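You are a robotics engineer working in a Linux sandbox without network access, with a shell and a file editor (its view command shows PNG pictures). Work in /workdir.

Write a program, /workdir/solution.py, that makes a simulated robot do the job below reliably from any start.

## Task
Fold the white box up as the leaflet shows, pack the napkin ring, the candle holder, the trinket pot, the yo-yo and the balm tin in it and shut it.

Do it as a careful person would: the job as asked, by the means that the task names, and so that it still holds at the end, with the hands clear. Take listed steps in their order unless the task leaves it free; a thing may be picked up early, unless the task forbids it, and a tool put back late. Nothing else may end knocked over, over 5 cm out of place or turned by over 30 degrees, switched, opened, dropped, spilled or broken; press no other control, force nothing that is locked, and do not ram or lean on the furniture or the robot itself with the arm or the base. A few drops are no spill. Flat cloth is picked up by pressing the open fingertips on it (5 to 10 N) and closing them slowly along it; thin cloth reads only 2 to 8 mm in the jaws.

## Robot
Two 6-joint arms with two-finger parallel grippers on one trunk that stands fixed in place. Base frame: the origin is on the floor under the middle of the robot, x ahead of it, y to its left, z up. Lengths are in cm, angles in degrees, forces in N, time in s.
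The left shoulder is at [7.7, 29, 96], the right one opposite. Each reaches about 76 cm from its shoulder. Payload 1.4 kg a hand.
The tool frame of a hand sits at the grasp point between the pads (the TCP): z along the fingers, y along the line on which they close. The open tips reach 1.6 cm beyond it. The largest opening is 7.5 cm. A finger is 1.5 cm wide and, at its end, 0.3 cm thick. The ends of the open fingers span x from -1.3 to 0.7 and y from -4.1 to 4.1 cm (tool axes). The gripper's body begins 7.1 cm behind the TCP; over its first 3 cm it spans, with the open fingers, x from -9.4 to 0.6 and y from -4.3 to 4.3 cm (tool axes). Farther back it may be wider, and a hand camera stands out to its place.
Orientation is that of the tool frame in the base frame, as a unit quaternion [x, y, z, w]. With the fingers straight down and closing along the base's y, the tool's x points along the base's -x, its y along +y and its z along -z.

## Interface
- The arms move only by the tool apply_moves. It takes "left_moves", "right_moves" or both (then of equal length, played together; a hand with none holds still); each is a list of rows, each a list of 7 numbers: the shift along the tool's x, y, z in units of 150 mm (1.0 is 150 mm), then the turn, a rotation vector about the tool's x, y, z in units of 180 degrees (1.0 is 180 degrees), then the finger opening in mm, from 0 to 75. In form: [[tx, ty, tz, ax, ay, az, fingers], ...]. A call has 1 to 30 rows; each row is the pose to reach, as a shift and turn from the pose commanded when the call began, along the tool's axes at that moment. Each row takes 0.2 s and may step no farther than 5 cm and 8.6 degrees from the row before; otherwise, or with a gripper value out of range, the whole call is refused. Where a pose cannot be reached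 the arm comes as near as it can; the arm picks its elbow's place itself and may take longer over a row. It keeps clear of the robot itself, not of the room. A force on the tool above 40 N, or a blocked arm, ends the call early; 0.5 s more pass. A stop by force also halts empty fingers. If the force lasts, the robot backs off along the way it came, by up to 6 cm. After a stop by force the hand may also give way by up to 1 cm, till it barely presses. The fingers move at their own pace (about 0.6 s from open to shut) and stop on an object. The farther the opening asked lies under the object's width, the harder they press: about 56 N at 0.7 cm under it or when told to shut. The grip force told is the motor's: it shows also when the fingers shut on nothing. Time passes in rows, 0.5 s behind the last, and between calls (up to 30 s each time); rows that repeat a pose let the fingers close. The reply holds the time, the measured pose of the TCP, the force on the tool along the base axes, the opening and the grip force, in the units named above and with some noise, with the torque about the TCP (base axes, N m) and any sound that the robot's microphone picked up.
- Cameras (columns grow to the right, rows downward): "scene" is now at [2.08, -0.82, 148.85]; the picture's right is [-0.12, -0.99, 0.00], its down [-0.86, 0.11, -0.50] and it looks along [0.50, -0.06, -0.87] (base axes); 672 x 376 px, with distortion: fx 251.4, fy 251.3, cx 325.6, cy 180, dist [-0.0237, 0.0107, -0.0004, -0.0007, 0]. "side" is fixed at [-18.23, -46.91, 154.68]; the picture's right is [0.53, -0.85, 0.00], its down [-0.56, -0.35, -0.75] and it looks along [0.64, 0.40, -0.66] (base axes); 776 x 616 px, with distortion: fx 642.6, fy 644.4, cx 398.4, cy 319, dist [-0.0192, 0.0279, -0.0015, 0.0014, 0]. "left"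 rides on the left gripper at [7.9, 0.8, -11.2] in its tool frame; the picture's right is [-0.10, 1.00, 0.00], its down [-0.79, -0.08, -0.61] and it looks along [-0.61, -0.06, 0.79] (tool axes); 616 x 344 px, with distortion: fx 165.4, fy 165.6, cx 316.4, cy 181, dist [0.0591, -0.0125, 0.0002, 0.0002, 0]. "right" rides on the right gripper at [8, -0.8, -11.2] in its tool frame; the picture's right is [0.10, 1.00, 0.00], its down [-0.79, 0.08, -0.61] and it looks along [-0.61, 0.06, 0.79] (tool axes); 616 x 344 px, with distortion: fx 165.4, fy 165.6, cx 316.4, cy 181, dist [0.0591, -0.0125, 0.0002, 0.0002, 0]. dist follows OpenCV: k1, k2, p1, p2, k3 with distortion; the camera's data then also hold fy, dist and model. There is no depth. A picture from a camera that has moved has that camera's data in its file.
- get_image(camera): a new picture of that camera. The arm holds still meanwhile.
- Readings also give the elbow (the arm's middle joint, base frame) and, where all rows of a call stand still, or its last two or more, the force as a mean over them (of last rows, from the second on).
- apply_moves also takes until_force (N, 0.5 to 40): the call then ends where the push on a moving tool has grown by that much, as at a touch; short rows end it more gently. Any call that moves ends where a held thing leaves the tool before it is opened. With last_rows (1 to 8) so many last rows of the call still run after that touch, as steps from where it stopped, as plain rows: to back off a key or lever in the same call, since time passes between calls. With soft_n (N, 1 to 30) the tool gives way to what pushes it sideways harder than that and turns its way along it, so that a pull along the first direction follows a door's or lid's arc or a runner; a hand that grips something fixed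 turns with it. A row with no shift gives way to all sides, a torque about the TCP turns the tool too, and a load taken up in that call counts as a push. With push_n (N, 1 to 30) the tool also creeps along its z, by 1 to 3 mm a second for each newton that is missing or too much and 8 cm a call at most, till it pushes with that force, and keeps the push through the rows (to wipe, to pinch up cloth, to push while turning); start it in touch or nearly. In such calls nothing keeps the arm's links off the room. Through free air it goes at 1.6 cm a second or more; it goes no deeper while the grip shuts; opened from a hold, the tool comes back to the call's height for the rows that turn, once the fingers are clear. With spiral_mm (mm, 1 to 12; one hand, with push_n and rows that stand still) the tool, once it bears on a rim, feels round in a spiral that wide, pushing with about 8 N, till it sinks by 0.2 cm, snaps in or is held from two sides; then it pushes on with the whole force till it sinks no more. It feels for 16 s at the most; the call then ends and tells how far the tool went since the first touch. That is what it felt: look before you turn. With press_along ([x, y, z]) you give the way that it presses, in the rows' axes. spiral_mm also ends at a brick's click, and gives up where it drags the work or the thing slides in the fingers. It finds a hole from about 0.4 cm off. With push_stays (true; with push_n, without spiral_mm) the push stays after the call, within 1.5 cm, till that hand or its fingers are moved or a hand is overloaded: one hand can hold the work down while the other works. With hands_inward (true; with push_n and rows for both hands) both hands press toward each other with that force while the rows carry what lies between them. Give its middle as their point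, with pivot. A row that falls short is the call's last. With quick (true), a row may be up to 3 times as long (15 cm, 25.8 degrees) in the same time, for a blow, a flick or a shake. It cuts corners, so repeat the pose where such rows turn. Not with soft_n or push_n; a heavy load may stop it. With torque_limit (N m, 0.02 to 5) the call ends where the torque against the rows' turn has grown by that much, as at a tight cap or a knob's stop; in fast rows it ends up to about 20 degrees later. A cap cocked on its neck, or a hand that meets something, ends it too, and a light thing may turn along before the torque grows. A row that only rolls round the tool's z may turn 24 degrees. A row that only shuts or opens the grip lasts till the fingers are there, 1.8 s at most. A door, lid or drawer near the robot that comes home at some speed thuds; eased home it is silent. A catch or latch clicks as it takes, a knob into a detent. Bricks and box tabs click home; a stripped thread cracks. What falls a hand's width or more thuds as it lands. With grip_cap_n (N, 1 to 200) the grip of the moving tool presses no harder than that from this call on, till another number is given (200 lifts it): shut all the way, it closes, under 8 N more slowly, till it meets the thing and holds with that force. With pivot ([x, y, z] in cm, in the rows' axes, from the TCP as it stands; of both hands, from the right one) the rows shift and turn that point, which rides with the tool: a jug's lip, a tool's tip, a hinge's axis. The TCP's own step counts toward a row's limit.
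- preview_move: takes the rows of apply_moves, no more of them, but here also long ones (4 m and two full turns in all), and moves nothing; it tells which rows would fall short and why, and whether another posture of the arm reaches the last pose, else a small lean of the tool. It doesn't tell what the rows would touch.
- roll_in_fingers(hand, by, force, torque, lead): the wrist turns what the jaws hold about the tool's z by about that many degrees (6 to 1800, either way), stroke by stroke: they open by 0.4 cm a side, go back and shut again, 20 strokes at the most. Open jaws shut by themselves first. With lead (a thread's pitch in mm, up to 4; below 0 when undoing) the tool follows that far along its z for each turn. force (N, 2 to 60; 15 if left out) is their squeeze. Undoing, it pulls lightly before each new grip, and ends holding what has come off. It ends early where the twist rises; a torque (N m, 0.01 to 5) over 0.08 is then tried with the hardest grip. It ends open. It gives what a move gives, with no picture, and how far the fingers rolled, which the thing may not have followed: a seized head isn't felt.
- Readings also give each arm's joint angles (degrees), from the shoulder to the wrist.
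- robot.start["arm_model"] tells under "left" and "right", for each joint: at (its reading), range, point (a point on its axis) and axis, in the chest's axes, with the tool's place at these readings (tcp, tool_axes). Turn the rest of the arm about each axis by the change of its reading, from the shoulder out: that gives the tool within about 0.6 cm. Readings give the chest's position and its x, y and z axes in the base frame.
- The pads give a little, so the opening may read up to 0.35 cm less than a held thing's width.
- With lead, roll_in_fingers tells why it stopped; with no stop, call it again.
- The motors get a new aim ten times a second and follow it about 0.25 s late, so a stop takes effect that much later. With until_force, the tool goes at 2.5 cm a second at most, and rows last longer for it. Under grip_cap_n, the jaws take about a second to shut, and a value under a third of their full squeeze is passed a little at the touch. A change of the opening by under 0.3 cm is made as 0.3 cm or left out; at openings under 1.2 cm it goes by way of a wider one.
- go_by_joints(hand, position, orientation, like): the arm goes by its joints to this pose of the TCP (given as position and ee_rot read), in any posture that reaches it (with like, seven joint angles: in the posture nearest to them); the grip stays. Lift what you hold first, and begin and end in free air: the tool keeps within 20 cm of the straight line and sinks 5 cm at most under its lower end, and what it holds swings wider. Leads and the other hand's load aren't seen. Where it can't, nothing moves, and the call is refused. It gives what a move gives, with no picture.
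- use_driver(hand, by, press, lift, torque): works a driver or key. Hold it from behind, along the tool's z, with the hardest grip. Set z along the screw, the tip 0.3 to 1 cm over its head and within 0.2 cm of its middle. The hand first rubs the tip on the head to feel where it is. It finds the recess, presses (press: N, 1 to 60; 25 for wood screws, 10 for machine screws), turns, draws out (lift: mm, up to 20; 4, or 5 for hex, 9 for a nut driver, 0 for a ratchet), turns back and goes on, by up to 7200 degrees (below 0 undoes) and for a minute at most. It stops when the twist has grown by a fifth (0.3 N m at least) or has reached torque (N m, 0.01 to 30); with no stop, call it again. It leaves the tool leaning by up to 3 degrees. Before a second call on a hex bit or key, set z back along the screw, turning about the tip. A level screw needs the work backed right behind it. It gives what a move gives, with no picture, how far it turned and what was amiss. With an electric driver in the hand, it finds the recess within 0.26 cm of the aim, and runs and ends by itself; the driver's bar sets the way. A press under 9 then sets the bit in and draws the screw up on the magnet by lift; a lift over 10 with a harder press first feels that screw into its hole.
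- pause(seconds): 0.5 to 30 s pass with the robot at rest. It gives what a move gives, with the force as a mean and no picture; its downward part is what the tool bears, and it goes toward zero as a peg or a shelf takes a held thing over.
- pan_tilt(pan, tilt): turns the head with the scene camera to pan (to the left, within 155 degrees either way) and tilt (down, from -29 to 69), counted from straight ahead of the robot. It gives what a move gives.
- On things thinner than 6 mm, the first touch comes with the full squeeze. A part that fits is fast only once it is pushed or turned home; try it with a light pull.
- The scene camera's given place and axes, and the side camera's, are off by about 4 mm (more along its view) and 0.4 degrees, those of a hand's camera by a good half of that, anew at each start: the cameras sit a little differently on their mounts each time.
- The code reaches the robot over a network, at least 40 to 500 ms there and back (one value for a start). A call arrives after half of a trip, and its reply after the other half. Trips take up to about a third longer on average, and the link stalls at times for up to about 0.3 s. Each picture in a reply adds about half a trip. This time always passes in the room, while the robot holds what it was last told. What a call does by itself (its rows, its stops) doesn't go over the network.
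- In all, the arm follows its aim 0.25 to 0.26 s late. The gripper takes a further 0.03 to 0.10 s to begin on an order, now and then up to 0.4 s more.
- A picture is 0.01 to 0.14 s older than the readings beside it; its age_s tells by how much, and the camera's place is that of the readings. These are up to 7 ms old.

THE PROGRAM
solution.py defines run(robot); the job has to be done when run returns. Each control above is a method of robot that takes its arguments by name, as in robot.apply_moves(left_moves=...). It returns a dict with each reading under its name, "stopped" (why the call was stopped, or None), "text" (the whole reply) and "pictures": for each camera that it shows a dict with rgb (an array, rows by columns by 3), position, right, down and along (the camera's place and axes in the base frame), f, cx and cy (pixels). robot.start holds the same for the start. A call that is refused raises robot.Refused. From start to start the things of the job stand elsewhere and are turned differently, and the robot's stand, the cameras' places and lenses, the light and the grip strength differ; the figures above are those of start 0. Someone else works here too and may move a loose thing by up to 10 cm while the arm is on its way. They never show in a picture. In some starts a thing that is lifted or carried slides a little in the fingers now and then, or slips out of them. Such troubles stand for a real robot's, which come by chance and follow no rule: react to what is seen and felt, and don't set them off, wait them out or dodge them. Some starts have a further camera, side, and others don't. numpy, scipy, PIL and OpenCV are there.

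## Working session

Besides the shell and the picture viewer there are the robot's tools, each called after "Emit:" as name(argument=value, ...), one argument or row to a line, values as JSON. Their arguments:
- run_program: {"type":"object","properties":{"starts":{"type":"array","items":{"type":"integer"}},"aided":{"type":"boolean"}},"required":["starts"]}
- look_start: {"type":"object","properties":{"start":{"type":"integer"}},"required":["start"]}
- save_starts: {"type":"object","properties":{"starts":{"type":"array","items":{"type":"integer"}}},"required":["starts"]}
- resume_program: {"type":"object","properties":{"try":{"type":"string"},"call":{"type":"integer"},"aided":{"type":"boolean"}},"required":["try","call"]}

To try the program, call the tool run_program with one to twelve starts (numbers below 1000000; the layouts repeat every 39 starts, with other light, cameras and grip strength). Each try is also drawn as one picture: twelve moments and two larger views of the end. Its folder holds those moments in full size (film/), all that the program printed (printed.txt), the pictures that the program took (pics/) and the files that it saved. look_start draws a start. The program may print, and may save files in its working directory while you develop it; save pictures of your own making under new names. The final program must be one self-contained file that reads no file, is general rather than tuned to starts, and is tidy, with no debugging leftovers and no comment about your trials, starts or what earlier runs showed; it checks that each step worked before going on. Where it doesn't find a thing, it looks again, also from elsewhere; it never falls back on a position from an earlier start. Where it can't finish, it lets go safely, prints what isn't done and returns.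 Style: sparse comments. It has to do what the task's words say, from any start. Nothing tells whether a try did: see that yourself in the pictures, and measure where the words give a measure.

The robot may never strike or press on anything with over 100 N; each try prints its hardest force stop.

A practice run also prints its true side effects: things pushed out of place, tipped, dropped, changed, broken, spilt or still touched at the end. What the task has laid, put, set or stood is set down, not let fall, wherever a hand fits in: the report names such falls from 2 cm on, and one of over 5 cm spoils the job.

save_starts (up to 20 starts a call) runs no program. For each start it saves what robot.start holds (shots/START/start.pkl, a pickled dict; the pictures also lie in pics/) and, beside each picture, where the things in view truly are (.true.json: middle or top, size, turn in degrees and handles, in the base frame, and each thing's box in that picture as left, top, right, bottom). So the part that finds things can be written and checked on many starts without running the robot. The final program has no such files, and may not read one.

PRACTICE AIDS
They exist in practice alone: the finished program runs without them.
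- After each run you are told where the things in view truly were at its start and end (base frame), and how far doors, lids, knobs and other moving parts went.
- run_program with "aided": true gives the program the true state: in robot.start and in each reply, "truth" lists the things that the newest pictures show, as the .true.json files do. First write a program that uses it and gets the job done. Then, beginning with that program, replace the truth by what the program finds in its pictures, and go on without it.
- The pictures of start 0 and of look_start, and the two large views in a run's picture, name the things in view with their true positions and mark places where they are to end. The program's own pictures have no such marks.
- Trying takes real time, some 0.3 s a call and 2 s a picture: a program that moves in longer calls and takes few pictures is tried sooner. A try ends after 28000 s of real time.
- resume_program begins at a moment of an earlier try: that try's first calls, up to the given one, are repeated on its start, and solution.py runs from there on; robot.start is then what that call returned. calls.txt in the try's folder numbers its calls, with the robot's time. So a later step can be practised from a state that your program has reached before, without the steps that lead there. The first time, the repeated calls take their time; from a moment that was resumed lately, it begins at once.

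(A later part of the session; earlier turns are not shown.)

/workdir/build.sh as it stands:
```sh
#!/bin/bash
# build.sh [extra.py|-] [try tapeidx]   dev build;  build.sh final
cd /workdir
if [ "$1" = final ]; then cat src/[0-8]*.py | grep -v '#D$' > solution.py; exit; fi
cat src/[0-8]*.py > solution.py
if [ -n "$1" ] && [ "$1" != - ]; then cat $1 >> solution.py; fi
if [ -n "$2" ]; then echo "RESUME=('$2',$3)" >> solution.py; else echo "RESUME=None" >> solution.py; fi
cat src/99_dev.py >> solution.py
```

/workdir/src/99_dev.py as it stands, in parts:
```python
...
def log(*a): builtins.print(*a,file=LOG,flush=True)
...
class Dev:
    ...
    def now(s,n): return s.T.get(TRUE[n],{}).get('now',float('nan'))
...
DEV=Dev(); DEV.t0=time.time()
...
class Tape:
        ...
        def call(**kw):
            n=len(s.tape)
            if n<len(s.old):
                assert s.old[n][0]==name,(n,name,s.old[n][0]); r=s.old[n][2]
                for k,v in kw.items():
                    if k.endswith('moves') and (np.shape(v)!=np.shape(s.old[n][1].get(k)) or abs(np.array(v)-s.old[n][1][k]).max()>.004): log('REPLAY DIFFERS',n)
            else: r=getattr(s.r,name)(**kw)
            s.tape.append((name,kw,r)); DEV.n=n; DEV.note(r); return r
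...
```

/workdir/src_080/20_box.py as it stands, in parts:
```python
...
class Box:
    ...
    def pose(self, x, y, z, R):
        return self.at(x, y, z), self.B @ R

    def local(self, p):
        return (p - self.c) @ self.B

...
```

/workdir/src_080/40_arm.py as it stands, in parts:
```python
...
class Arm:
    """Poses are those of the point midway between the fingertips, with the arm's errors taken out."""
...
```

```bash
cd /workdir && grep -n -E "^==|FAILED" runs/083_start1200/log.txt | tail -32 | cut -c1-170; sed -n '/^EAR_AZ/p' src/70_fold.py; sed -n '/def fold_ear/,/def look_at_sides/p' src/70_fold.py
```

```text
52:== pick candle holder right 34 32 #58 t=105 real=104
55:== shift candle holder to [ 52.5 -12.5] #63 t=114 real=113
65:== drag 39.0 21.0 #73 t=132 real=133
74:== steady right 6.5 -12.2 #89 t=155 real=162
93:== learn right #132 t=217 real=237
106:== learn left #146 t=245 real=269
122:== pry inner #163 t=275 real=304
135:== pry side R #184 t=317 real=349
142:== pry side L #196 t=341 real=371
145:  FAILED Blocked('stopped in row 2 (left hand): the force on the tool passed its limit at 40 N (the readings are from after the stop); the commanded pose is now the m
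147:== pry side L #212 t=370 real=400
150:  FAILED Blocked('stopped in row 7 (left hand): the force on the tool passed its limit at 40 N (the readings are from after the stop); the commanded pose is now the m
152:== drag 39.0 21.0 #227 t=402 real=431
158:== pry side L #239 t=419 real=454
161:  FAILED Blocked('stopped in row 3 (left hand): the force on the tool passed its limit at 40 N (the readings are from after the stop); the commanded pose is now the m
163:== pry side L #255 t=450 real=481
166:  FAILED Blocked('stopped in row 3 (left hand): the force on the tool passed its limit at 40 N (the readings are from after the stop); the commanded pose is now the m
168:== pry side L #270 t=480 real=507
175:== steady right 4.0 -2.0 #283 t=508 real=534
178:== sweep side L #289 t=520 real=546
197:== steady right -3.0 -2.5 #315 t=560 real=595
200:== sweep side R #322 t=570 real=607
219:== steady right 0 -5.5 #348 t=610 real=656
222:== ear back ear L #355 t=620 real=664
229:== drag 39.0 21.0 #366 t=641 real=695
235:== steady right 0 -5.5 #384 t=672 real=725
238:== ear back ear R #389 t=682 real=733
245:== steady left 0 3.7 #403 t=708 real=769
248:== ear front ear L #408 t=715 real=775
256:== ear front ear L #421 t=739 real=807
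264:== ear front ear L #434 t=762 real=838
272:  FAILED Failed('the front ear L springs back')
EAR_AZIMUTHS = {'back ear L': (-71, -82), 'back ear R': (-75, -88), 'front ear L': (90, 90), 'front ear R': (72, 86)}
    def fold_ear(self, arm, name, gap):
        """One finger swings an ear in past the side wall, then the jaws squeeze the two together."""
        box, sx, sy = self.box, 1 if name.endswith('R') else -1, 1 if name.startswith('back') else -1
        DEV.step('ear ' + name, name, PANELS[name][0])  #D

        def hand(angle):
            return box.B @ lean(np.interp(angle, [60, 150], EAR_AZIMUTHS[name]), 44)

        def pose(angle, aside=0., up=0.):
            c, s = cos_sin(angle)
            x, y = 7.65 - 4.4 * s + c * np.interp(angle, [90, 120], [1, .2]) + aside, 7.57 + 4.4 * c + .7 * s
            width, R = np.clip(9.6 - x, 0, 7.5), hand(angle)
            z = np.interp(angle, [30, 115, 140], [1.35, 3.3, 3.5]) + up
            return box.at(sx * x, sy * y, z) + R[:, 1] * np.sign(R[0, 1]) * sx * width / 2, R, width * 10

        def pinch(width, outer=8.1, z=3.3):
            return box.at(sx * (outer - width / 2), sy * 3.77, z), hand(160), width * 10

        self.hover(arm, box.at(sx * 9, sy * 11, 1), hand(0), grip=0)
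        self.check_box(arm.hand, loose={name: (-60, 110)})
        angle = box.a[name] - 22
        arm.move(pose(angle, 1.3, 5.5), pose(angle, 1.3), pose(angle), step=2, hold=1, cap=200)
        for end in (40, 100, 140):
            if end > angle:
                c, s = cos_sin(end)
                arm.move(*map(pose, np.linspace(angle, end, int((end - angle) / 8) + 2)[1:]),
                         force=-box.B @ [sx * c, sy * s, 0] * (1 + end / 70), hold=1)
                angle = end
                DEV.say(end, name, PANELS[name][0], arms=[arm])  #D
        arm.move(*map(pinch, (4, 3.3, 2.7, 2.1, gap)), force=NOTHING, hold=3)
        DEV.say('pinch', name, PANELS[name][0], arms=[arm])  #D
        arm.move(*(pinch(*v) for v in ((2.5, 7.8), (3.5, 7.6), (4.5, 7.5), (5.5, 7.5, 3.8), (6, 7.5, 4.5), (6, 7.5, 5.5), (6, 7.5, 7.5))))
        box.a[name] = 88
        self.hover(arm, box.at(sx * 4, sy * 8, 1), hand(0), grip=75, height=11)
        self.look(arm.hand, loose={name: (-60, 110)})

    def ease_out(self, name):
        """A side wall that leans in would stand in the way of the front wall's top."""
        arm, box, sx, R = self.right, self.box, 1 if name.endswith('R') else -1, lean(80, 43)
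        DEV.step('ease ' + name, name)  #D
        for far in (7.2, 7.45, 7.7):
            if box.a[name] > 89.7:
                self.hover(arm, *box.pose(sx * 5.3, -3.2, 4.3, R), grip=0, height=10.5)
                arm.move(box.pose(sx * 5.3, -3.2, 4.3, R), step=1.5, hold=2)
                arm.true_up()
                arm.to(box.at(.33 + sx * far, -3.2, 4.1), step=.5, hold=2)
                DEV.say('out', name, arms=[arm])  #D
                arm.to(box.at(sx * 5.3, -3.2, 4.3), step=.7)
                self.look_at_sides()

    def look_at_sides(self):
```

```bash
cd /workdir && sed -n '142,174p;245,272p' runs/083_start1200/log.txt | sed -E 's/\(the readings.*//' | cut -c1-170; sed -n '/def pry/,/def sweep/p' src/70_fold.py; sed -n '/^PRIES/,/^LEAST/p' src/70_fold.py
```

```text
== pry side L #196 t=341 real=371
   #199 look l 0.98/130 moved 0.23 [40.07 20.7 ] -0.6 err [0.07 0.1 ] 0.4
  !! stopped in row 2 (left hand): the force on the tool passed its limit at 40 N 
  FAILED Blocked('stopped in row 2 (left hand): the force on the tool passed its limit at 40 N 
   #212 look s 1.00/298 moved 0.65 [40.65 20.9 ] -0.8 err [0.05 0.1 ] 0.2
== pry side L #212 t=370 real=400
   #214 look l 0.99/132 moved 0.14 [40.63 20.83] -1.1 err [0.03 0.03] -0.1
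  !! stopped in row 7 (left hand): the force on the tool passed its limit at 40 N 
  FAILED Blocked('stopped in row 7 (left hand): the force on the tool passed its limit at 40 N 
   #227 look s 1.00/296 moved 1.11 [41.49 21.18] -0.4 err [0.09 0.08] -0.4
== drag 39.0 21.0 #227 t=402 real=431
   #229 look l 0.99/185 moved 0.11 [41.41 21.12] -0.4 err [0.01 0.02] -0.4
     stroke [-2.41 -0.12] | l [-1.75  5.18  0.23] e[ 1.02 -0.11 -0.07] F[7.2, 0.8, 12.0] w0.0 44.4 
     stroke [-2.41 -0.12] | l [-3.33  5.24  0.24] e[ 0.47 -0.15 -0.06] F[6.7, -0.1, 10.0] w0.0 45.2 
   #237 look s l 0.98/295 moved 0.20 [38.53 21.03] -0.2 err [-0.07  0.13] -0.2
     after | l [-0.23  5.3   0.25] e[ 0.21 -0.05 -0.05] F[-2.2, 2.5, 8.4] w0.0 45.0 
== pry side L #239 t=419 real=454
   #242 look l 0.99/132 moved 0.09 [38.56 21.02] -0.5 err [-0.04  0.12] -0.5
  !! stopped in row 3 (left hand): the force on the tool passed its limit at 40 N 
  FAILED Blocked('stopped in row 3 (left hand): the force on the tool passed its limit at 40 N 
   #255 look s 1.00/298 moved 0.70 [39.14 21.3 ] -0.3 err [0.04 0.1 ] -0.3
== pry side L #255 t=450 real=481
   #257 look l 0.99/131 moved 0.03 [39.14 21.3 ] -0.4 err [0.04 0.1 ] -0.4
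  !! stopped in row 3 (left hand): the force on the tool passed its limit at 40 N 
  FAILED Blocked('stopped in row 3 (left hand): the force on the tool passed its limit at 40 N 
   #270 look s 1.00/298 moved 0.63 [39.72 21.47] -0.4 err [0.02 0.07] -0.4
== pry side L #270 t=480 real=507
   #272 look l 0.99/131 moved 0.11 [39.69 21.44] -0.7 err [-0.01  0.04] -0.7
     shut side L 0.2 | l [-11.01   0.24  -0.11] e[-0.78  0.24 -0.25] F[-4.2, -4.6, 28.7] w5.07 14.5 
     15 side L 19.7 | l [-10.59   0.08   0.9 ] e[-0.54  0.08 -0.05] F[-1.4, -2.2, 23.1] w5.02 11.6 
     30 side L 33.3 | l [-10.28   0.06   1.54] e[-0.48  0.06 -0.03] F[2.0, -1.9, 17.0] w4.69 9.9 
     44 side L 45.7 | l [-9.77  0.07  1.99] e[-0.35  0.07 -0.07] F[-4.0, -0.1, 14.1] w4.67 8.3 
     reckoned 18 side L 17.4 | l [-11.44   0.04   7.26] e[-0.1   0.04 -0.01] F[2.1, -0.4, -0.9] w7.47 0.1 
== steady left 0 3.7 #403 t=708 real=769
   #405 look l 0.85/171 moved 0.16 [39.43 21.08] -1.3 err [ 0.13 -0.02] -0.3
     holds | l [-0.48  3.86  0.35] e[-0.48  0.16 -0.31] F[-0.2, 1.2, 25.1] w0.0 46.5 
== ear front ear L #408 t=715 real=775
   #410 look r 0.77/103 moved 0.46 [39.29 21.43] -1.0 err [-0.01  0.33] 0.0 | front ear L -40 (-41.0)
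     40 front ear L 38.7 side L 92.0 | r [ -7.62 -11.28   1.68] e[-0.02  0.11  0.1 ] F[-4.5, -2.8, 1.2] w3.97 0.0 
     100 front ear L 102.9 side L 90.3 | r [-6.27 -7.11  3.21] e[0.12 0.39 0.25] F[-2.9, -4.0, 1.9] w6.42 0.4 
     140 front ear L 142.4 side L 84.7 | r [-7.6  -4.31  3.65] e[-0.47  0.34  0.15] F[-2.8, -4.3, 1.2] w4.98 0.1 
     pinch front ear L 163.1 side L 88.3 | r [-7.27 -3.76  3.12] e[ 0.03  0.01 -0.18] F[2.8, 3.0, 0.8] w1.65 0.0 
  poor look ('right',) 0.78 108 [0.01 0.12 0.04]
   #420 look s r 0.92/266 moved 0.27 [39.3  21.16] -1.0 err [-0.    0.06] 0.0 | front ear L 4 (87.4)
== ear front ear L #421 t=739 real=807
   #423 look r 0.79/120 moved 0.25 [39.31 21.4 ] -1.0 err [0.01 0.3 ] 0.0 | front ear L 0 (87.4)
     40 front ear L 87.4 side L 91.9 | r [ -7.26 -11.08   1.77] e[0.33 0.31 0.19] F[-3.3, -2.5, 1.9] w4.01 0.0 
     100 front ear L 104.6 side L 91.9 | r [-6.42 -7.06  3.25] e[-0.02  0.43  0.29] F[-2.5, -4.4, 1.7] w6.29 0.1 
     140 front ear L 145.5 side L 88.8 | r [-7.59 -4.27  3.65] e[-0.46  0.38  0.15] F[-2.8, -5.7, 2.1] w4.9 0.4 
     pinch front ear L 168.0 side L 87.5 | r [-7.52 -3.68  3.13] e[-0.07  0.09 -0.17] F[0.8, 2.6, 0.1] w1.31 0.6 
  poor look ('right',) 0.77 109 [0.01 0.12 0.04]
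   #433 look s r 0.91/265 moved 0.29 [39.32 21.13] -1.0 err [0.02 0.03] 0.0 | front ear L 4 (93.2)
== ear front ear L #434 t=762 real=838
   #436 look r 0.79/119 moved 0.26 [39.44 21.3 ] -1.1 err [0.14 0.2 ] -0.1 | front ear L -0 (93.2)
     40 front ear L 93.2 side L 91.9 | r [ -7.25 -11.07   1.78] e[0.34 0.32 0.2 ] F[-2.7, -3.0, 1.9] w4.03 0.0 
     100 front ear L 103.4 side L 91.9 | r [-6.46 -7.05  3.25] e[-0.07  0.45  0.29] F[-2.9, -4.2, 2.0] w6.37 0.0 
     140 front ear L 143.3 side L 88.6 | r [-7.56 -4.24  3.75] e[-0.43  0.41  0.25] F[-2.4, -4.9, 1.5] w4.98 0.4 
     pinch front ear L 169.1 side L 89.0 | r [-7.58 -3.7   3.17] e[-0.08  0.07 -0.13] F[2.9, 5.4, -1.1] w1.16 0.1 
  poor look ('right',) 0.79 108 [0.01 0.12 0.04]
   #446 look s r 0.92/268 moved 0.28 [39.34 21.11] -0.9 err [0.04 0.01] 0.1 | front ear L 4 (98.8)
  FAILED Failed('the front ear L springs back')
    def pry(self, name):
        """Pinch a flat panel between its edge and a fingertip planted behind its crease, and roll it up."""
        arm, box, (at, length, *_, inset) = self.left, self.box, HINGES[name]
        DEV.step('pry ' + name, name, *ears_of(name))  #D

        def pose(angle, width, up=0.):
            out = self.outward(name)
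            A = rot(np.cross(out, Z), angle)
            return box.at(*at, CARD + up) - out * inset + A @ out * width / 2, A @ box.B @ lean(-90 if at[0] else 0)

        def plant(width):
            arm.contact = TIP - Y * np.sign(at[0] or at[1]) * width / 2

        wide = length + 1.05
        self.hover(arm, *pose(-3.5, wide), grip=10 * wide, height=7.5)
        for _ in range(7):
            self.check_box('left')
            arm.move(pose(-3.5, wide, 1), grip=10 * wide, step=2, hold=2, cap=12)
            arm.true_up()
            arm.move(pose(-3.5, wide), step=.4)
            plant(wide)
            arm.press(26)
            arm.move(pose(-3.5, length + .15), grip=0, hold=8)
            DEV.say('shut', name, arms=[arm])  #D
            width = arm.width
            plant(width)
            for angle in (15, 30, 44):
                arm.move(pose(angle, width), turn=2.5, hold=1)
                DEV.say(angle, name, arms=[arm])  #D
                held = arm.width > length - 1.2
                if not held:
                    arm.move(pose(angle, width, 1), force=NOTHING, hold=1)
                    break
            box.a[name] = 18 + .7 * box.a[name] if held else max(box.a[name], angle / 5)
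            arm.move(grip=75, force=NOTHING, hold=3)
            arm.trim, arm.contact = np.zeros(6), TIP
            arm.move(pose(angle * .7, 7.5, 2.5), pose(-3.5, 7.5, 7.2), hold=1)
            DEV.say(f'reckoned {box.a[name]:.0f}', name, arms=[arm])  #D
            if box.a[name] > LEAST_PRY[name]:
                return
            # the jaws' width has told how far from the crease the fingertip stood
            inset = np.clip(inset + np.clip(length - .25 - width, -.4, .4) * (not held), -.5, 1.1)
        raise Failed(f'the {name} does not come up')

    def sweep(self, name, peak, hardest):
```

```bash
cd /workdir && for d in runs/083_start1239 runs/080_start117[035] runs/080_start118[013] runs/078_*; do grep -h -E "pinched|lifted" $d/log.txt | cut -c1-130; done | head -30; cat src/40_arm.py; sed -n '/    def play/,/    def view/p' src/50_rig.py
```

```text
     pinched front 89.5 rim 90.1 inner 90.4 | r [-2.22 -7.29  3.45] e[ 0.08  0.26 -0.15] F[-5.6, -7.2, -0.1] w0.9 37.7 
     pinched front 89.6 rim 88.5 inner 92.0 | r [-2.32 -7.68  3.57] e[-0.02 -0.13 -0.03] F[-3.3, -3.9, 3.2] w0.9 38.6 
     pinched flap 50.6 | l [-0.3  29.21  1.73] e[-0.3  -0.12 -0.27] F[-2.4, -0.8, 1.4] w0.26 12.1 
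     lifted back -0.0 lid 0.0 flap 46.2 | l [ 0.16 16.   19.69] e[0.16 0.15 0.  ] F[-2.3, 4.5, -2.4] w0.26 12.9 
     pinched front 89.8 rim 90.0 inner 90.5 | r [-2.35 -7.72  3.37] e[-0.05 -0.17 -0.23] F[1.4, 1.5, 1.6] w0.89 35.3 
     pinched front 89.5 rim 88.1 inner 92.4 | r [-2.34 -7.67  3.55] e[-0.04 -0.12 -0.05] F[0.1, 0.5, 4.0] w0.94 17.7 
     pinched flap 45.5 | l [ 0.05 29.4   1.95] e[ 0.05 -0.04  0.06] F[1.5, 2.7, 2.4] w0.29 6.9 
     lifted back -0.0 lid 0.0 flap 44.8 | l [ 0.41 16.11 19.93] e[0.41 0.12 0.19] F[-1.7, 4.2, -2.2] w0.29 6.6 
     pinched front 89.5 rim 89.7 inner 90.8 | r [-2.23 -7.67  3.55] e[ 0.07 -0.12 -0.05] F[0.0, 2.2, 4.2] w0.92 22.4 
     pinched front 89.5 rim 88.0 inner 92.5 | r [-2.42 -7.62  3.58] e[-0.12 -0.07 -0.02] F[2.1, 2.0, 4.2] w0.9 36.9 
     pinched front 89.5 rim 86.0 inner 94.5 | r [-2.15 -7.57  3.58] e[-0.03 -0.02 -0.02] F[0.9, 2.2, 2.7] w0.92 18.9 
     pinched flap 50.7 | l [ 0.15 29.4   1.94] e[ 0.15  0.08 -0.07] F[1.3, 1.9, -1.1] w0.28 8.0 
     lifted back -0.0 lid 0.0 flap 45.3 | l [ 0.46 15.7  19.95] e[ 0.46 -0.13  0.27] F[-2.3, 4.3, -3.1] w0.28 8.0 
     pinched front 89.8 rim 88.9 inner 91.6 | r [-2.39 -7.67  3.31] e[-0.09 -0.12 -0.29] F[1.7, 5.0, 1.9] w0.94 17.0 
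     pinched front 89.6 rim 87.0 inner 93.5 | r [-2.47 -7.52  3.57] e[-0.17  0.03 -0.03] F[2.0, 2.7, 4.7] w0.91 31.8 
     pinched flap 50.4 | l [-0.05 29.41  1.86] e[-0.05  0.08 -0.13] F[1.6, 1.4, 0.4] w0.24 12.9 
     lifted back -0.0 lid 0.0 flap 46.3 | l [ 0.41 15.83 19.95] e[ 0.41 -0.02  0.27] F[-2.4, 4.2, -2.0] w0.24 13.1 
     pinched front 89.5 rim 89.9 inner 90.6 | r [-1.95 -7.56  3.5 ] e[ 0.04 -0.01 -0.1 ] F[2.1, 4.6, 4.6] w0.89 34.9 
     pinched front 89.5 rim 88.3 inner 92.2 | r [-2.36 -7.59  3.41] e[-0.06 -0.04 -0.19] F[2.2, 2.2, 3.1] w0.93 18.1 
     pinched flap 48.0 | l [-0.04 29.44  1.79] e[-0.04  0.04 -0.15] F[-0.6, 0.0, 3.6] w0.26 13.8 
     lifted back -0.0 lid 0.0 flap 44.6 | l [ 0.32 16.01 19.88] e[0.32 0.08 0.16] F[-1.3, 4.7, -1.4] w0.26 11.5 
     pinched front 89.6 rim 90.6 inner 90.0 | r [-2.37 -7.7   3.43] e[-0.07 -0.15 -0.17] F[2.7, 5.2, 3.6] w0.9 32.1 
     pinched front 89.5 rim 88.6 inner 91.9 | r [-2.19 -7.54  3.57] e[ 0.11  0.01 -0.03] F[-0.5, -0.4, 3.1] w0.9 30.6 
     pinched flap 51.1 | l [ 0.08 29.37  1.98] e[ 0.08  0.06 -0.04] F[-1.7, 0.4, 1.4] w0.26 13.4 
     lifted back -0.0 lid 0.0 flap 49.0 | l [ 0.41 16.02 19.91] e[0.41 0.2  0.24] F[-1.9, 5.3, -0.7] w0.26 13.2 
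     pinched front 89.6 rim 89.2 inner 91.3 | r [-1.94 -7.72  3.48] e[-0.15 -0.17 -0.12] F[-0.2, 1.0, 3.0] w0.88 34.3 
     pinched front 89.5 rim 87.5 inner 93.0 | r [-2.25 -7.57  3.65] e[ 0.05 -0.02  0.05] F[-0.6, -0.9, 4.0] w0.94 18.6 
     pinched front 89.5 rim 85.6 inner 94.8 | r [-1.55 -7.48  3.6 ] e[-0.07  0.07  0.  ] F[-0.5, -0.9, 3.2] w0.94 18.1 
     pinched flap 49.8 | l [-0.01 29.26  1.87] e[-0.01 -0.09 -0.11] F[-0.2, 0.7, 2.7] w0.25 13.9 
     lifted back -0.0 lid 0.0 flap 46.3 | l [ 0.35 15.81 19.92] e[ 0.35 -0.05  0.23] F[-1.3, 4.8, -2.1] w0.25 14.2 
# ---------------------------------------------------------------- the arms

LAG = np.array([.05, .22, .22, .5, .4, .4])         # degrees that friction holds a joint back
STIFFNESS = np.array([350, 350, 350, 35, 20, 20.])  # N m per radian


class Arm:
    """Poses are those of the point midway between the fingertips, with the arm's errors taken out."""

    def __init__(self, rig, hand):
        self.rig, self.hand = rig, hand
        self.error = np.zeros(15)  # joint offsets, base shift, camera mount
        self.grip = min(75., 10 * self.width)
        self.contact = TIP
        self.restart()
        self.adrift = False

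    def restart(self):
        self.q = self.sent = self.read()
        self.aim, self.row = self.pose(), np.r_[self.q, self.grip]
        self.lead, self.trim, self.force = np.zeros(6), np.zeros(6), np.zeros(3)

    @property
    def width(self):
        return self.rig.last[self.hand + '_width']

    def read(self):
        last = self.rig.last
        return ik(self.hand, np.array(last[self.hand + '_position']), Rot.from_quat(last[self.hand + '_ee_rot']).as_matrix())

    def pose(self, q=None):
        p, R = fk(self.hand, (self.read() if q is None else q) + self.error[:6])
        return p + R @ TIP + self.error[6:9], R

    def joints(self, p, R):
        q = ik(self.hand, p - R @ TIP - self.error[6:9], R)
        return None if q is None else q - self.error[:6]

    def nearest_joints(self, p, R, guess):
        """Near the end of a joint's range the hand leans by a few degrees instead."""
        def misfit(q):
            tip, axes = self.pose(q)
            return np.r_[(tip - p) * 200, turn_of(axes @ R.T)]

        q = self.joints(p, R)
        if slack_in_joints(q) >= 0:
            return q
        best = least_squares(misfit, np.clip(guess, *LIMITS.T), bounds=LIMITS.T, ftol=1e-5)
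        if np.linalg.norm(best.fun) > 9:
            raise Blocked(f'the {self.hand} arm cannot reach {np.round(p)}')
        return best.x

    def parts(self, q=None, width=None):
        q = self.read() if q is None else q
        p, R = self.pose(q)
        true = ik(self.hand, p - R @ TIP, R)
        return arm_parts(self.hand, q if true is None else true, self.width if width is None else width)

    def bend(self, p, R):
        """The elbow's angle, as read or as it truly is. A stretched arm strays from its readings."""
        return min(0 if q is None else q[2] for q in (self.joints(p, R), ik(self.hand, p - R @ TIP, R)))

    def wind_up(self, q, force):
        """How far the soft joints must be sent past q for the contact point to push with force."""
        p, R, joints, axes = chain(self.hand, q)
        return np.degrees(np.sum(axes * np.cross(p + R @ self.contact - joints, force), 1) / 100 / STIFFNESS)

    def dig(self, p, R, way):
        """How much harder the soft arm presses down for each newton of friction that it drags along way."""
        q = self.joints(p, R)
        if q is None:
            return 9.
        tcp, _, joints, axes = chain(self.hand, q)
        levers = np.cross(axes, tcp + R @ TIP - joints)
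        give = levers.T / STIFFNESS @ levers
        return give[2] @ way / give[2, 2]

    def plan(self, *way, step=3., turn=7., hold=0, force=None, grip=None):
        """Rows through the poses (place, axes and perhaps a grip), ending with force and hold rows at rest."""
        stops, (p, R), grip = [], self.aim, self.grip if grip is None else grip
        for goal, axes, *new_grip in way:
            grip, swing = new_grip[0] if new_grip else grip, turn_of(R.T @ axes)
            n = math.ceil(max(1, np.linalg.norm(goal - p) / step, np.linalg.norm(swing) / turn))
            for t in np.arange(1, n + 1) / n:
                stops.append((self.nearest_joints(p + (goal - p) * t, R @ turned(swing * t), stops[-1][0] if stops else self.q), grip))
            p, R = goal, axes
        stops += [(stops[-1][0] if stops else self.q, grip)] * hold
        old, new, rows = self.force, self.force if force is None else np.array(force, float), []
        for k, (q, g) in enumerate(stops):
            self.lead, self.q = np.clip(self.lead + (q - self.q) * 3, -LAG, LAG), q
            push = old + (new - old) * min(1, (k + 1) / max(1, len(stops) - hold / 2))
            rows.append(np.r_[np.clip(q + self.lead + self.trim + self.wind_up(q, push), *(LIMITS + [-.8, .8]).T), g, q])
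        self.aim, self.force, self.grip = (p, R), new, grip
        return rows

    def move(self, *way, cap=None, push=None, **how):
        self.adrift |= push is not None
        self.rig.play({self: self.plan(*way, **how)}, cap, push)

    def to(self, p, **how):
        self.move((p, self.aim[1]), **how)

    def true_up(self):
        """Make up for what the arm trails its aim by in free air."""
        self.trim = self.trim + np.clip(self.q - self.read(), -3, 3) * np.repeat([.6, .3], 3)

    def press(self, force, hold=3):
        self.move(force=-Z * force, hold=hold)

    def top_up(self, force):
        """Press harder by what the reading lacks."""
        lack = force - self.rig.last[self.hand + '_wrist_force'][2]
        self.press(np.clip(1.3 * lack, 0, 9) - self.force[2], hold=4)

    def go(self, p, R, **how):
        """By the joints where the straight way is out of their range."""
        try:
            rows = self.plan((p, R), **how)
        except Blocked:
            goal = self.joints(p, R)
            if slack_in_joints(goal) < 0:
                raise
            rows = self.plan(*(self.pose(q) for q in np.linspace(self.q, goal, 13)[1:]), **how)
        self.rig.play({self: rows})

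    def swing(self, p, R, **how):
        """Through free air."""
        self.trim, self.contact = np.zeros(6), TIP
        self.recover()
        self.go(p, R, **how)

    def recover(self):
        """After a stop the robot's own idea of the commanded pose is only roughly known: set it anew."""
        if self.adrift:
            p, R = fk(self.hand, self.sent)
            try:
                self.rig.call('go_by_joints', hand=self.hand, position=p.tolist(), orientation=Rot.from_matrix(R).as_quat().tolist(),
                              like=self.rig.last[self.hand + '_joint angles'])
            except self.rig.robot.Refused:
                log('refused')  #D
                return
            self.adrift = False


def row_between(hand, q0, q1):
    (p0, R0), (p1, R1) = fk(hand, q0), fk(hand, q1)
    return np.r_[(p1 - p0) @ R0 / 15, turn_of(R0.T @ R1) / 180]


    def play(self, plans, cap=None, push=None):
        """Run both arms' rows together, in calls and steps that the robot accepts."""
        while any(plans.values()):
            count = max(map(len, plans.values()))
            plans = {arm: rows + (rows or [arm.row])[-1:] * (count - len(rows)) for arm, rows in plans.items()}
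            chunk, done = {arm: [] for arm in plans}, []
            while len(done) < 30 and (not done or done[-1] < count):
                k = done[-1] if done else 0
                ends = {arm: (chunk[arm][-1][:6] if done else arm.sent, rows[k]) for arm, rows in plans.items()}
                strides = [abs(row_between(arm.hand, q, row[:6])) for arm, (q, row) in ends.items()]
                n = math.ceil(max(1, *(max(np.linalg.norm(s[:3]) * 15 / 4.6, np.linalg.norm(s[3:]) * 180 / 8.1) for s in strides)))
                for arm, (q, row) in ends.items():
                    chunk[arm].append(np.r_[q + (row[:6] - q) / n, row[6:]])
                done.append(k + (n == 1))
            moves = {arm.hand + '_moves': [[*row_between(arm.hand, arm.sent, row[:6]).tolist(), float(row[6])] for row in rows]
                     for arm, rows in chunk.items()}
            DEV.chunk = {arm.hand: rows for arm, rows in chunk.items()}  #D
            try:
                self.call('apply_moves', **moves, **{key: n for key, n in (('grip_cap_n', cap), ('push_n', push)) if n})
            except self.robot.Refused as refusal:
                self.last = {**self.last, 'stopped': str(refusal)}
            for arm, rows in chunk.items():
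                arm.sent, arm.row = rows[-1][:6], rows[-1]
            why, cap = self.last['stopped'] or next((key for key in self.last if 'out of reach' in key), ''), None
            if why:
                log('  !!', why, *[v for k, v in self.last.items() if 'out of reach' in k])  #D
                self.crowded = min(2, self.crowded + ('the other arm' in self.last['text']))
                for arm in self.arms:
                    arm.sent, arm.adrift = arm.read(), True
                if 'left the tool' not in why:
                    for arm in self.arms:
                        arm.restart()
                    raise Blocked(why)
                # card that springs out of the jaws ends a call as well; go on from that row
                k = done[min(len(done), max(2, int(why.split('row ')[1].split()[0]))) - 2]
                plans = {arm: plans.get(arm, [])[k:] or [arm.row] for arm in self.arms}
            else:
                plans = {arm: rows[done[-1]:] for arm, rows in plans.items()}

    def camera_pose(self, camera, q, p, R, error):
        """Where a camera truly is that the robot believes to be at p, R."""
        if camera == 'scene':
            return p + error[:3], turned(error[3:]) @ R
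        (p0, R0), (p1, R1) = fk(camera, q), fk(camera, q + error[:6])
        return p1 + error[6:9] + R1 @ ((p - p0) @ R0 + error[9:12]), R1 @ turned(error[12:]) @ R0.T @ R

    def view(self, camera):
```

```bash
cd /workdir && cat > x42.py <<'E'
STOP='tuck'
_mv=Arm.move
def _mv2(s,*way,**how):
    if DEV.tag in('lift','raise') and s.hand=='left' and DEV.n>=685 and way:
        way=[w for k,w in enumerate(way) if len(way)<5 or k%2==(len(way)-1)%2]
        for w in way:
            _mv(s,w,**how); s.rig.call('get_image',camera='scene'); t=DEV.T
            log('   >',s.rig.box.local(s.pose()[0]),'F',s.rig.last['left_wrist_force'],*[f'{n} {DEV.now(n)}' for n in('back','lid','flap','back ear L','back ear R')],t['white box']['centre'],t['white box'].get('tilt'))
    else: _mv(s,*way,**how)
Arm.move=_mv2
E
./build.sh x42.py 083_start303 685
```

```text
(no output)
```

Emit:
resume_program(
  try="083_start303",
  call=685,
  aided=true,
)

```text
start 303: the program ran to its end; ended at 1147 s after 2 calls; force stops 1, the hardest at 40 N; side effects: trinket pot is still touched; picture: runs/084_start303/film.png
truly, at the start (base frame, cm): white box middle [41.0, 31.3, 74.1], turned -14.0 degrees; napkin ring middle [34.5, 0.0, 75.0], turned 175.0 degrees; white box inside top [41.1, 31.5, 74.3], turned -14.0 degrees; candle holder middle [55.1, 3.8, 75.0], turned 3.0 degrees; trinket pot middle [45.8, 2.7, 75.1], turned -93.0 degrees; yo-yo middle [61.5, -9.4, 75.1], turned 109.0 degrees; balm tin middle [32.7, -11.5, 74.9], turned 7.0 degrees; white box wall top middle [37.8, 18.3, 74.1], turned to -0.0 degrees (shut 90.0, open 0.0); white box front wall middle [38.5, 21.1, 74.1], turned to -0.0 degrees (shut 90.0, open 0.0); white box left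 front ear middle [28.6, 23.6, 74.1], turned to -0.0 degrees (shut 90.0, open 0.0); white box inner wall middle [37.1, 15.6, 74.1], turned to -0.0 degrees (shut 90.0, open 0.0); white box left side middle [31.1, 33.8, 74.1], turned to -0.0 degrees (shut 90.0, open 0.0); white box right front ear middle [48.4, 18.6, 74.1], turned to -0.0 degrees (shut 90.0, open 0.0); white box right side middle [51.0, 28.8, 74.1], turned to -0.0 degrees (shut 90.0, open 0.0); white box back wall middle [43.6, 41.5, 74.1], turned to -0.0 degrees (shut 90.0, open 0.0); white box left back ear middle [33.7, 43.9, 74.1], turned to 0.0 degrees (shut 90.0, open 0.0)
truly, at the end (base frame, cm): white box middle [39.0, -1.3, 74.1], turned 0.0 degrees; napkin ring middle [35.3, -4.4, 75.3], turned -143.0 degrees; white box inside top [39.0, -1.1, 74.3], turned 0.0 degrees; candle holder middle [42.9, -3.9, 75.3], turned 49.0 degrees; trinket pot middle [38.9, 0.7, 75.4], turned -50.0 degrees; yo-yo middle [35.8, 4.2, 75.4], turned 179.0 degrees; balm tin middle [42.8, 3.2, 75.2], turned 45.0 degrees; white box left side middle [31.3, -1.3, 76.7], turned to 89.3 degrees (shut 90.0, open 0.0); white box lid flap middle [38.8, 28.0, 75.7], turned to 46.4 degrees (shut 90.0, open 0.0); white box inner wall middle [39.0, -8.5, 76.8], turned to 92.7 degrees (shut 90.0, open 0.0); white box wall top middle [39.0, -8.9, 79.3], turned to 86.5 degrees (shut 90.0, open 0.0); white box right side middle [46.7, -1.3, 76.7], turned to 89.4 degrees (shut 90.0, open 0.0); white box front wall middle [39.0, -9.2, 76.7], turned to 89.4 degrees (shut 90.0, open 0.0); white box left back ear middle [34.1, 6.7, 76.7], turned to 80.4 degrees (shut 90.0, open 0.0); white box right back ear middle [43.8, 6.4, 76.7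], turned to 87.2 degrees (shut 90.0, open 0.0); white box left front ear middle [34.3, -8.9, 76.7], turned to 89.6 degrees (shut 90.0, open 0.0)
truly, parts that move: white box wall top turns from 90 (shut) to 0 (open) degrees: -0 at the start, -0.5 to 92 on the way, 86.5 at the end; white box front wall turns from 90 (shut) to 0 (open) degrees: -0 at the start, -0.2 to 90.5 on the way, 89.4 at the end; white box left front ear turns from 90 (shut) to 0 (open) degrees: -0 at the start, -70.3 to 163.3 on the way, 89.6 at the end; white box inner wall turns from 90 (shut) to 0 (open) degrees: -0 at the start, -0 to 126.5 on the way, 92.7 at the end; white box left side turns from 90 (shut) to 0 (open) degrees: -0 at the start, -0 to 158.8 on the way, 89.3 at the end; white box right front ear turns from 90 (shut) to 0 (open) degrees: -0 at the start, -74.2 to 165.7 on the way, 89.6 at the end; white box right side turns from 90 (shut) to 0 (open) degrees: -0 at the start, -0 to 160 on the way, 89.4 at the end; white box back wall turns from 90 (shut) to 0 (open) degrees: -0 at the start, -1 to 0.5 on the way, -0 at the end
CRASH
```

```bash
cd /workdir; d=$(ls -d runs/084*); awk '/^== lift/{p=1} p' $d/log.txt | cut -c1-170 | head -40; sed -n '/    def view/,$p' src/50_rig.py | sed -n '/def look/,$p'; sed -n '/^def scan/,/^def [a-z_]*(.*$/p' src/30_see.py
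```

```text
== lift #683 t=1114 real=1065
   #685 look l 0.72/83 moved 0.49 [38.63 -1.08] 0.1 err [-0.37  0.22] 0.1 | flap 46 (46.4)
Traceback (most recent call last):
  File "solution.py", line 2047, in run
    try: _run(t)
         ~~~~^^^
  File "solution.py", line 1986, in run
    Job(robot).run()
    ~~~~~~~~~~~~~~^^
  File "solution.py", line 1976, in run
    self.attempt(step, *arguments)
    ~~~~~~~~~~~~^^^^^^^^^^^^^^^^^^
  File "solution.py", line 1957, in attempt
    return step(*arguments)
  File "solution.py", line 1929, in shut
    self.lift_lid()
    ~~~~~~~~~~~~~^^
  File "solution.py", line 1640, in lift_lid
    arm.move(pinch(0, 8), pinch(0, 5.5), hold=2, cap=10)
    ~~~~~~~~^^^^^^^^^^^^^^^^^^^^^^^^^^^^^^^^^^^^^^^^^^^^
  File "solution.py", line 1994, in _mv2
    log('   >',s.rig.box.local(s.pose()[0]),'F',s.rig.last['left_wrist_force'],*[f'{n} {DEV.now(n)}' for n in('back','lid','flap','back ear L','back ear R')],t['white box
                               ~~~~~~^^
  File "solution.py", line 589, in pose
    p, R = fk(self.hand, (self.read() if q is None else q) + self.error[:6])
                          ~~~~~~~~~^^
  File "solution.py", line 586, in read
    return ik(self.hand, np.array(last[self.hand + '_position']), Rot.from_quat(last[self.hand + '_ee_rot']).as_matrix())
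                                  ~~~~^^^^^^^^^^^^^^^^^^^^^^^^^
KeyError: 'left_position'

END real 1096 cpu 30
    def look(self, *cameras, loose=None):
        """Bring the box's place up to date, and measure the loose creases, each within its range."""
        loose = loose or {}
        views = [self.view(camera) for camera in cameras]
        for _ in range(3):
            box, seen = copy.deepcopy(self.box), [copy.copy(view) for view in views]
            share, count, H = fit(seen, box, np.r_[1, 1, 2, self.crease_play()], [8, 5, 3, 2], ~moved_by(loose))
            if share > .6 and count > 30 and (np.diag(np.linalg.inv(H))[:3] < [.04, .04, .3]).all():
                break
            log('  poor look', cameras, round(share, 2), count, np.diag(np.linalg.inv(H))[:3])  #D
            if 'scene' not in cameras:
                cameras, views = ('scene', *cameras), [self.view('scene')] + views
            elif not self.find_box(views[cameras.index('scene')], places(*self.box.c[:2], 13, 13, 1),
                                   self.box.yaw + np.arange(-42, 43, 6)):
                raise Failed('I cannot see the box')
        else:
            raise Failed('I cannot see the box')
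        for k, (name, span) in enumerate(loose.items()):
            box.a[name] = scan(seen, box, name, *span, moved_by([name]) & ~moved_by(list(loose)[k + 1:]))
        if loose:
            fit(seen, box, np.r_[.2, .2, .5, [2. if abs(box.a[name]) > 3 or name in loose else .2 for name in NAMES[1:]]], [2, 2])
        moved = np.linalg.norm(box.c - self.box.c) + abs(box.yaw - self.box.yaw) / 4
        self.box.c, self.box.yaw, self.views = box.c, box.yaw, seen
        self.box.a.update({name: box.a[name] for name in loose})
        DEV.looked(cameras, share, count, moved, loose)  #D
        return moved


def scan(views, box, name, low, high, only):
    """The crease angle that the pictures support best."""
    angles = np.arange(low, high + 1, 2.)
    support = np.zeros(len(angles))
    for i, a in enumerate(angles):
        frames = box.frames(**{name: a})
        for view in views:
            uv, n = edges_in_view(view, frames, only)[2:4]
            step = view.sample(uv - n) - view.sample(uv + n)
            support[i] += np.sum(np.clip(step / .2, -.3, 1) - .2)
    return angles[support.argmax()]


def outline_support(views, box):
```

```bash
cd /workdir && sed -i "s/s.rig.call('get_image',camera='scene')/s.rig.robot.get_image(camera='scene')/" x42.py && grep -n "self.robot\b" src/50_rig.py | head -4; ./build.sh x42.py 083_start303 685
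```

```text
5:        self.robot, self.last, self.heard, self.crowded = robot, robot.start, '', 0
11:        self.last = getattr(self.robot, name)(**arguments)
33:            except self.robot.Refused as refusal:
61:        picture = self.robot.get_image(camera=camera)['pictures'][camera]
```

Emit:
resume_program(
  try="083_start303",
  call=685,
  aided=true,
)

```text
start 303: the program ran to its end; ended at 1212 s after 58 calls; force stops 0; side effects: gift box lid is still touched; picture: runs/085_start303/film.png
truly, at the start (base frame, cm): white box middle [41.0, 31.3, 74.1], turned -14.0 degrees; napkin ring middle [34.5, 0.0, 75.0], turned 175.0 degrees; white box inside top [41.1, 31.5, 74.3], turned -14.0 degrees; candle holder middle [55.1, 3.8, 75.0], turned 3.0 degrees; trinket pot middle [45.8, 2.7, 75.1], turned -93.0 degrees; yo-yo middle [61.5, -9.4, 75.1], turned 109.0 degrees; balm tin middle [32.7, -11.5, 74.9], turned 7.0 degrees; white box wall top middle [37.8, 18.3, 74.1], turned to -0.0 degrees (shut 90.0, open 0.0); white box front wall middle [38.5, 21.1, 74.1], turned to -0.0 degrees (shut 90.0, open 0.0); white box left front ear middle [28.6, 23.6, 74.1], turned to -0.0 degrees (shut 90.0, open 0.0); white box inner wall middle [37.1, 15.6, 74.1], turned to -0.0 degrees (shut 90.0, open 0.0); white box left side middle [31.1, 33.8, 74.1], turned to -0.0 degrees (shut 90.0, open 0.0); white box right front ear middle [48.4, 18.6, 74.1], turned to -0.0 degrees (shut 90.0, open 0.0); white box right side middle [51.0, 28.8, 74.1], turned to -0.0 degrees (shut 90.0, open 0.0); white box back wall middle [43.6, 41.5, 74.1], turned to -0.0 degrees (shut 90.0, open 0.0); white box left back ear middle [33.7, 43.9, 74.1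], turned to 0.0 degrees (shut 90.0, open 0.0)
truly, at the end (base frame, cm): white box middle [39.1, -1.4, 74.1], turned 0.0 degrees; napkin ring middle [35.3, -4.5, 75.3], turned -143.0 degrees; white box inside top [39.1, -1.2, 74.3], turned 0.0 degrees; candle holder middle [43.0, -4.0, 75.3], turned 49.0 degrees; trinket pot middle [39.2, 0.6, 75.4], turned -49.0 degrees; yo-yo middle [35.6, 3.6, 75.4], turned -175.0 degrees; balm tin middle [43.0, 3.1, 75.2], turned 44.0 degrees; white box back wall middle [39.1, 6.5, 76.7], turned to 90.5 degrees (shut 90.0, open 0.0); white box lid middle [39.1, 0.3, 83.3], turned to 56.1 degrees (shut 90.0, open 0.0); white box left back ear middle [34.3, 6.2, 76.7], turned to 90.0 degrees (shut 90.0, open 0.0); white box right back ear middle [43.9, 6.2, 76.7], turned to 90.0 degrees (shut 90.0, open 0.0); white box lid flap middle [39.1, -7.9, 87.1], turned to 40.5 degrees (shut 90.0, open 0.0); white box left lid wing middle [32.1, -1.0, 81.9], turned to 95.4 degrees (shut 90.0, open 0.0); white box right lid wing middle [46.1, -1.0, 81.9], turned to 97.2 degrees (shut 90.0, open 0.0); white box left side middle [31.4, -1.4, 76.7], turned to 89.0 degrees (shut 90.0, open 0.0); white box right side middle [46.8, -1.4, 76.7], turned to 89.3 degrees (shut 90.0, open 0.0)
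truly, parts that move: white box wall top turns from 90 (shut) to 0 (open) degrees: -0 at the start, -0 to 86.6 on the way, 86.4 at the end; white box front wall turns from 90 (shut) to 0 (open) degrees: -0 at the start, -0 to 89.6 on the way, 89.6 at the end; white box left front ear turns from 90 (shut) to 0 (open) degrees: -0 at the start, -0 to -0 on the way, -0 at the end; white box inner wall turns from 90 (shut) to 0 (open) degrees: -0 at the start, -0 to 92.8 on the way, 92.8 at the end; white box left side turns from 90 (shut) to 0 (open) degrees: -0 at the start, -0 to 89.3 on the way, 89 at the end; white box right front ear turns from 90 (shut) to 0 (open) degrees: -0 at the start, -0 to -0 on the way, -0 at the end; white box right side turns from 90 (shut) to 0 (open) degrees: -0 at the start, -0 to 89.4 on the way, 89.3 at the end; white box back wall turns from 90 (shut) to 0 (open) degrees: -0 at the start, -0 to 90.5 on the way, 90.5 at the end
CRASH
```

```bash
cd /workdir; d=$(ls -d runs/085*); awk '/^== lift/{p=1} p' $d/log.txt | cut -c1-170 | head -40
```

```text
== lift #683 t=1114 real=28
   #685 look l 0.72/83 moved 0.49 [38.63 -1.08] 0.1 err [-0.37  0.22] 0.1 | flap 46 (46.4)
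   > [-0.2  33.23  5.88] F [-0.4, -0.3, 1.0] back 0.1 lid 0.0 flap 46.4 back ear L 80.4 back ear R 87.2 [39.0, -1.3, 74.1] 0
   > [-0.27 31.68  4.03] F [1.7, 1.4, -0.5] back 0.1 lid 0.0 flap 46.4 back ear L 80.4 back ear R 87.2 [39.0, -1.3, 74.1] 0
   > [-0.22 29.18  1.84] F [-0.9, 1.2, 1.7] back 0.1 lid -0.1 flap 46.4 back ear L 80.4 back ear R 87.2 [39.0, -1.3, 74.1] 0
     pinched flap 45.5 | l [-0.17 29.18  1.72] e[-0.17 -0.29 -0.14] F[-1.0, 1.9, -0.3] w0.23 21.4 
   > [-0.06 28.28  6.74] F [2.1, 0.7, -3.1] back 0.1 lid 6.7 flap 41.7 back ear L 80.4 back ear R 87.2 [39.0, -1.3, 74.1] 0
   > [ 0.22 26.4  10.97] F [1.2, -0.4, -4.3] back 17.7 lid 6.7 flap 40.6 back ear L 80.4 back ear R 87.2 [39.0, -1.3, 74.1] 0
   > [ 0.29 23.5  14.63] F [0.9, -1.0, -5.9] back 24.9 lid 6.7 flap 38.7 back ear L 81.3 back ear R 87.2 [39.0, -1.2, 74.1] 0
   > [ 0.3  19.53 17.68] F [-4.2, 1.8, -4.3] back 31.4 lid 6.7 flap 34.9 back ear L 83.0 back ear R 87.2 [39.1, -1.2, 74.1] 0
   > [ 0.31 15.45 19.55] F [-3.6, 3.9, -5.4] back 38.1 lid 6.7 flap 33.5 back ear L 84.2 back ear R 87.2 [39.1, -1.2, 74.1] 0
     lifted back 38.1 lid 6.7 flap 33.5 | l [ 0.31 15.45 19.55] e[ 0.31 -0.58 -0.2 ] F[-3.6, 3.9, -5.4] w0.25 21.4 
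   > [ 0.13 17.91 18.77] F [4.3, -3.6, -0.6] back 37.6 lid 6.7 flap 36.8 back ear L 84.4 back ear R 87.2 [39.0, -1.2, 74.1] 0
   > [ 0.05 21.91 16.28] F [5.1, -3.1, 0.2] back 30.7 lid 6.7 flap 38.4 back ear L 84.4 back ear R 87.2 [39.0, -1.2, 74.1] 0
   > [-0.05 25.21 12.78] F [0.2, -0.2, 2.0] back 20.5 lid 6.7 flap 40.3 back ear L 84.4 back ear R 87.2 [39.0, -1.2, 74.1] 0
   > [ 0.48 26.97 16.93] F [0.7, -0.4, -2.3] back 12.1 lid 6.7 flap 40.5 back ear L 84.4 back ear R 87.2 [39.0, -1.1, 74.1] 0
== raise #711 t=1170 real=117
   > [ 0.73 35.1  11.83] F [-4.4, -1.9, -0.6] back 12.1 lid 6.7 flap 40.5 back ear L 84.4 back ear R 87.2 [39.0, -1.1, 74.1] 0
   > [ 0.26 33.34  2.61] F [-3.8, -3.2, 0.9] back 12.1 lid 6.7 flap 40.5 back ear L 84.4 back ear R 87.2 [39.0, -1.1, 74.1] 0
   > [-0.14 24.88  1.87] F [4.0, 1.7, -3.2] back 12.1 lid 12.6 flap 40.5 back ear L 84.4 back ear R 87.2 [39.0, -1.1, 74.1] 0
   > [ 0.15 23.18  5.84] F [2.2, 1.7, -2.1] back 12.1 lid 13.6 flap 40.5 back ear L 84.4 back ear R 87.2 [39.0, -1.1, 74.1] 0
   > [-0.21 21.1   8.68] F [2.3, 3.3, -3.5] back 12.1 lid 18.5 flap 40.5 back ear L 84.4 back ear R 87.2 [39.0, -1.1, 74.1] 0
   > [-0.13 14.83 11.82] F [4.0, 3.5, -1.2] back 12.1 lid 33.3 flap 40.5 back ear L 84.4 back ear R 87.2 [39.0, -1.1, 74.1] 0
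   > [-0.04 11.01 10.62] F [3.5, 3.3, -2.4] back 12.1 lid 37.6 flap 40.5 back ear L 86.4 back ear R 87.2 [39.0, -1.1, 74.1] 0
   > [-0.15  9.63  9.34] F [-3.5, 1.8, 2.6] back 64.7 lid 32.4 flap 40.5 back ear L 86.4 back ear R 87.2 [39.0, -1.1, 74.1] 0
   > [-0.07  6.94  9.58] F [0.3, 1.3, -2.1] back 81.8 lid 30.9 flap 40.5 back ear L 89.0 back ear R 87.2 [39.0, -1.1, 74.1] 0
       things [-3.5  4.9] [3.9 4.4] ears 89.0 87.2 wings 95.4 97.3 box [39.0, -1.1, 74.1] 0.0 0
     up back 81.8 lid 30.9 | l [-0.07  6.94  9.58] e[-0.07 -0.35  0.14] F[0.3, 1.3, -2.1] w0.0 41.3 | r [-0.32  1.58  2.51] e[-0.09  0.11 -0.46] F[0.1, -1.4, 13.3] w0.0 4
   > [ 0.26 13.17  8.01] F [-4.4, -1.8, 0.7] back 49.1 lid 19.2 flap 40.5 back ear L 89.0 back ear R 87.2 [39.0, -1.1, 74.1] 0
== over #731 t=1190 real=160
       things [-3.51  4.96] [3.88 4.43] ears 89.2 89.2 wings 95.4 97.3 box [39.0, -1.3, 74.1] 1.0 0
     (85, 25, 60, 6.6) back 84.5 lid 24.8 | l [-0.21  8.46  6.95] e[-0.21 -0.08 -0.02] F[2.2, 2.1, -2.9] w6.59 0.1 | r [ 0.15 -8.21  4.31] e[0.15 0.09 0.11] F[-0.4, -1.6,
       things [-3.5  4.9] [3.9 4.4] ears 90.1 90.1 wings 95.4 97.3 box [39.1, -1.3, 74.1] 0.0 0
     (90, 42, 56, 6.6) back 90.5 lid 38.6 | l [0.06 6.58 6.36] e[ 0.06 -0.1   0.13] F[-5.2, 3.0, 2.7] w6.59 0.1 | r [ 0.14 -8.21  4.3 ] e[0.14 0.09 0.1 ] F[0.1, -1.9, 0.8
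       things [-3.5  4.9] [3.9 4.4] ears 90.1 90.1 wings 95.4 97.3 box [39.1, -1.3, 74.1] 0.0 0
     (90, 55, 47, 6) back 90.5 lid 53.9 | l [0.06 6.03 5.98] e[ 0.06 -0.1  -0.01] F[0.2, 1.5, -2.0] w5.98 0.1 | r [ 0.14 -8.21  4.3 ] e[0.14 0.09 0.1 ] F[0.2, -2.1, 0.6] 
   lid 181.50000000000003 89 (90.5) 59 (56.1) 40 (40.5)
   lid 181.50000000000003 89 (90.5) 59 (56.1) 40 (40.5)
== STOP 1211.9
Traceback (most recent call last):
```

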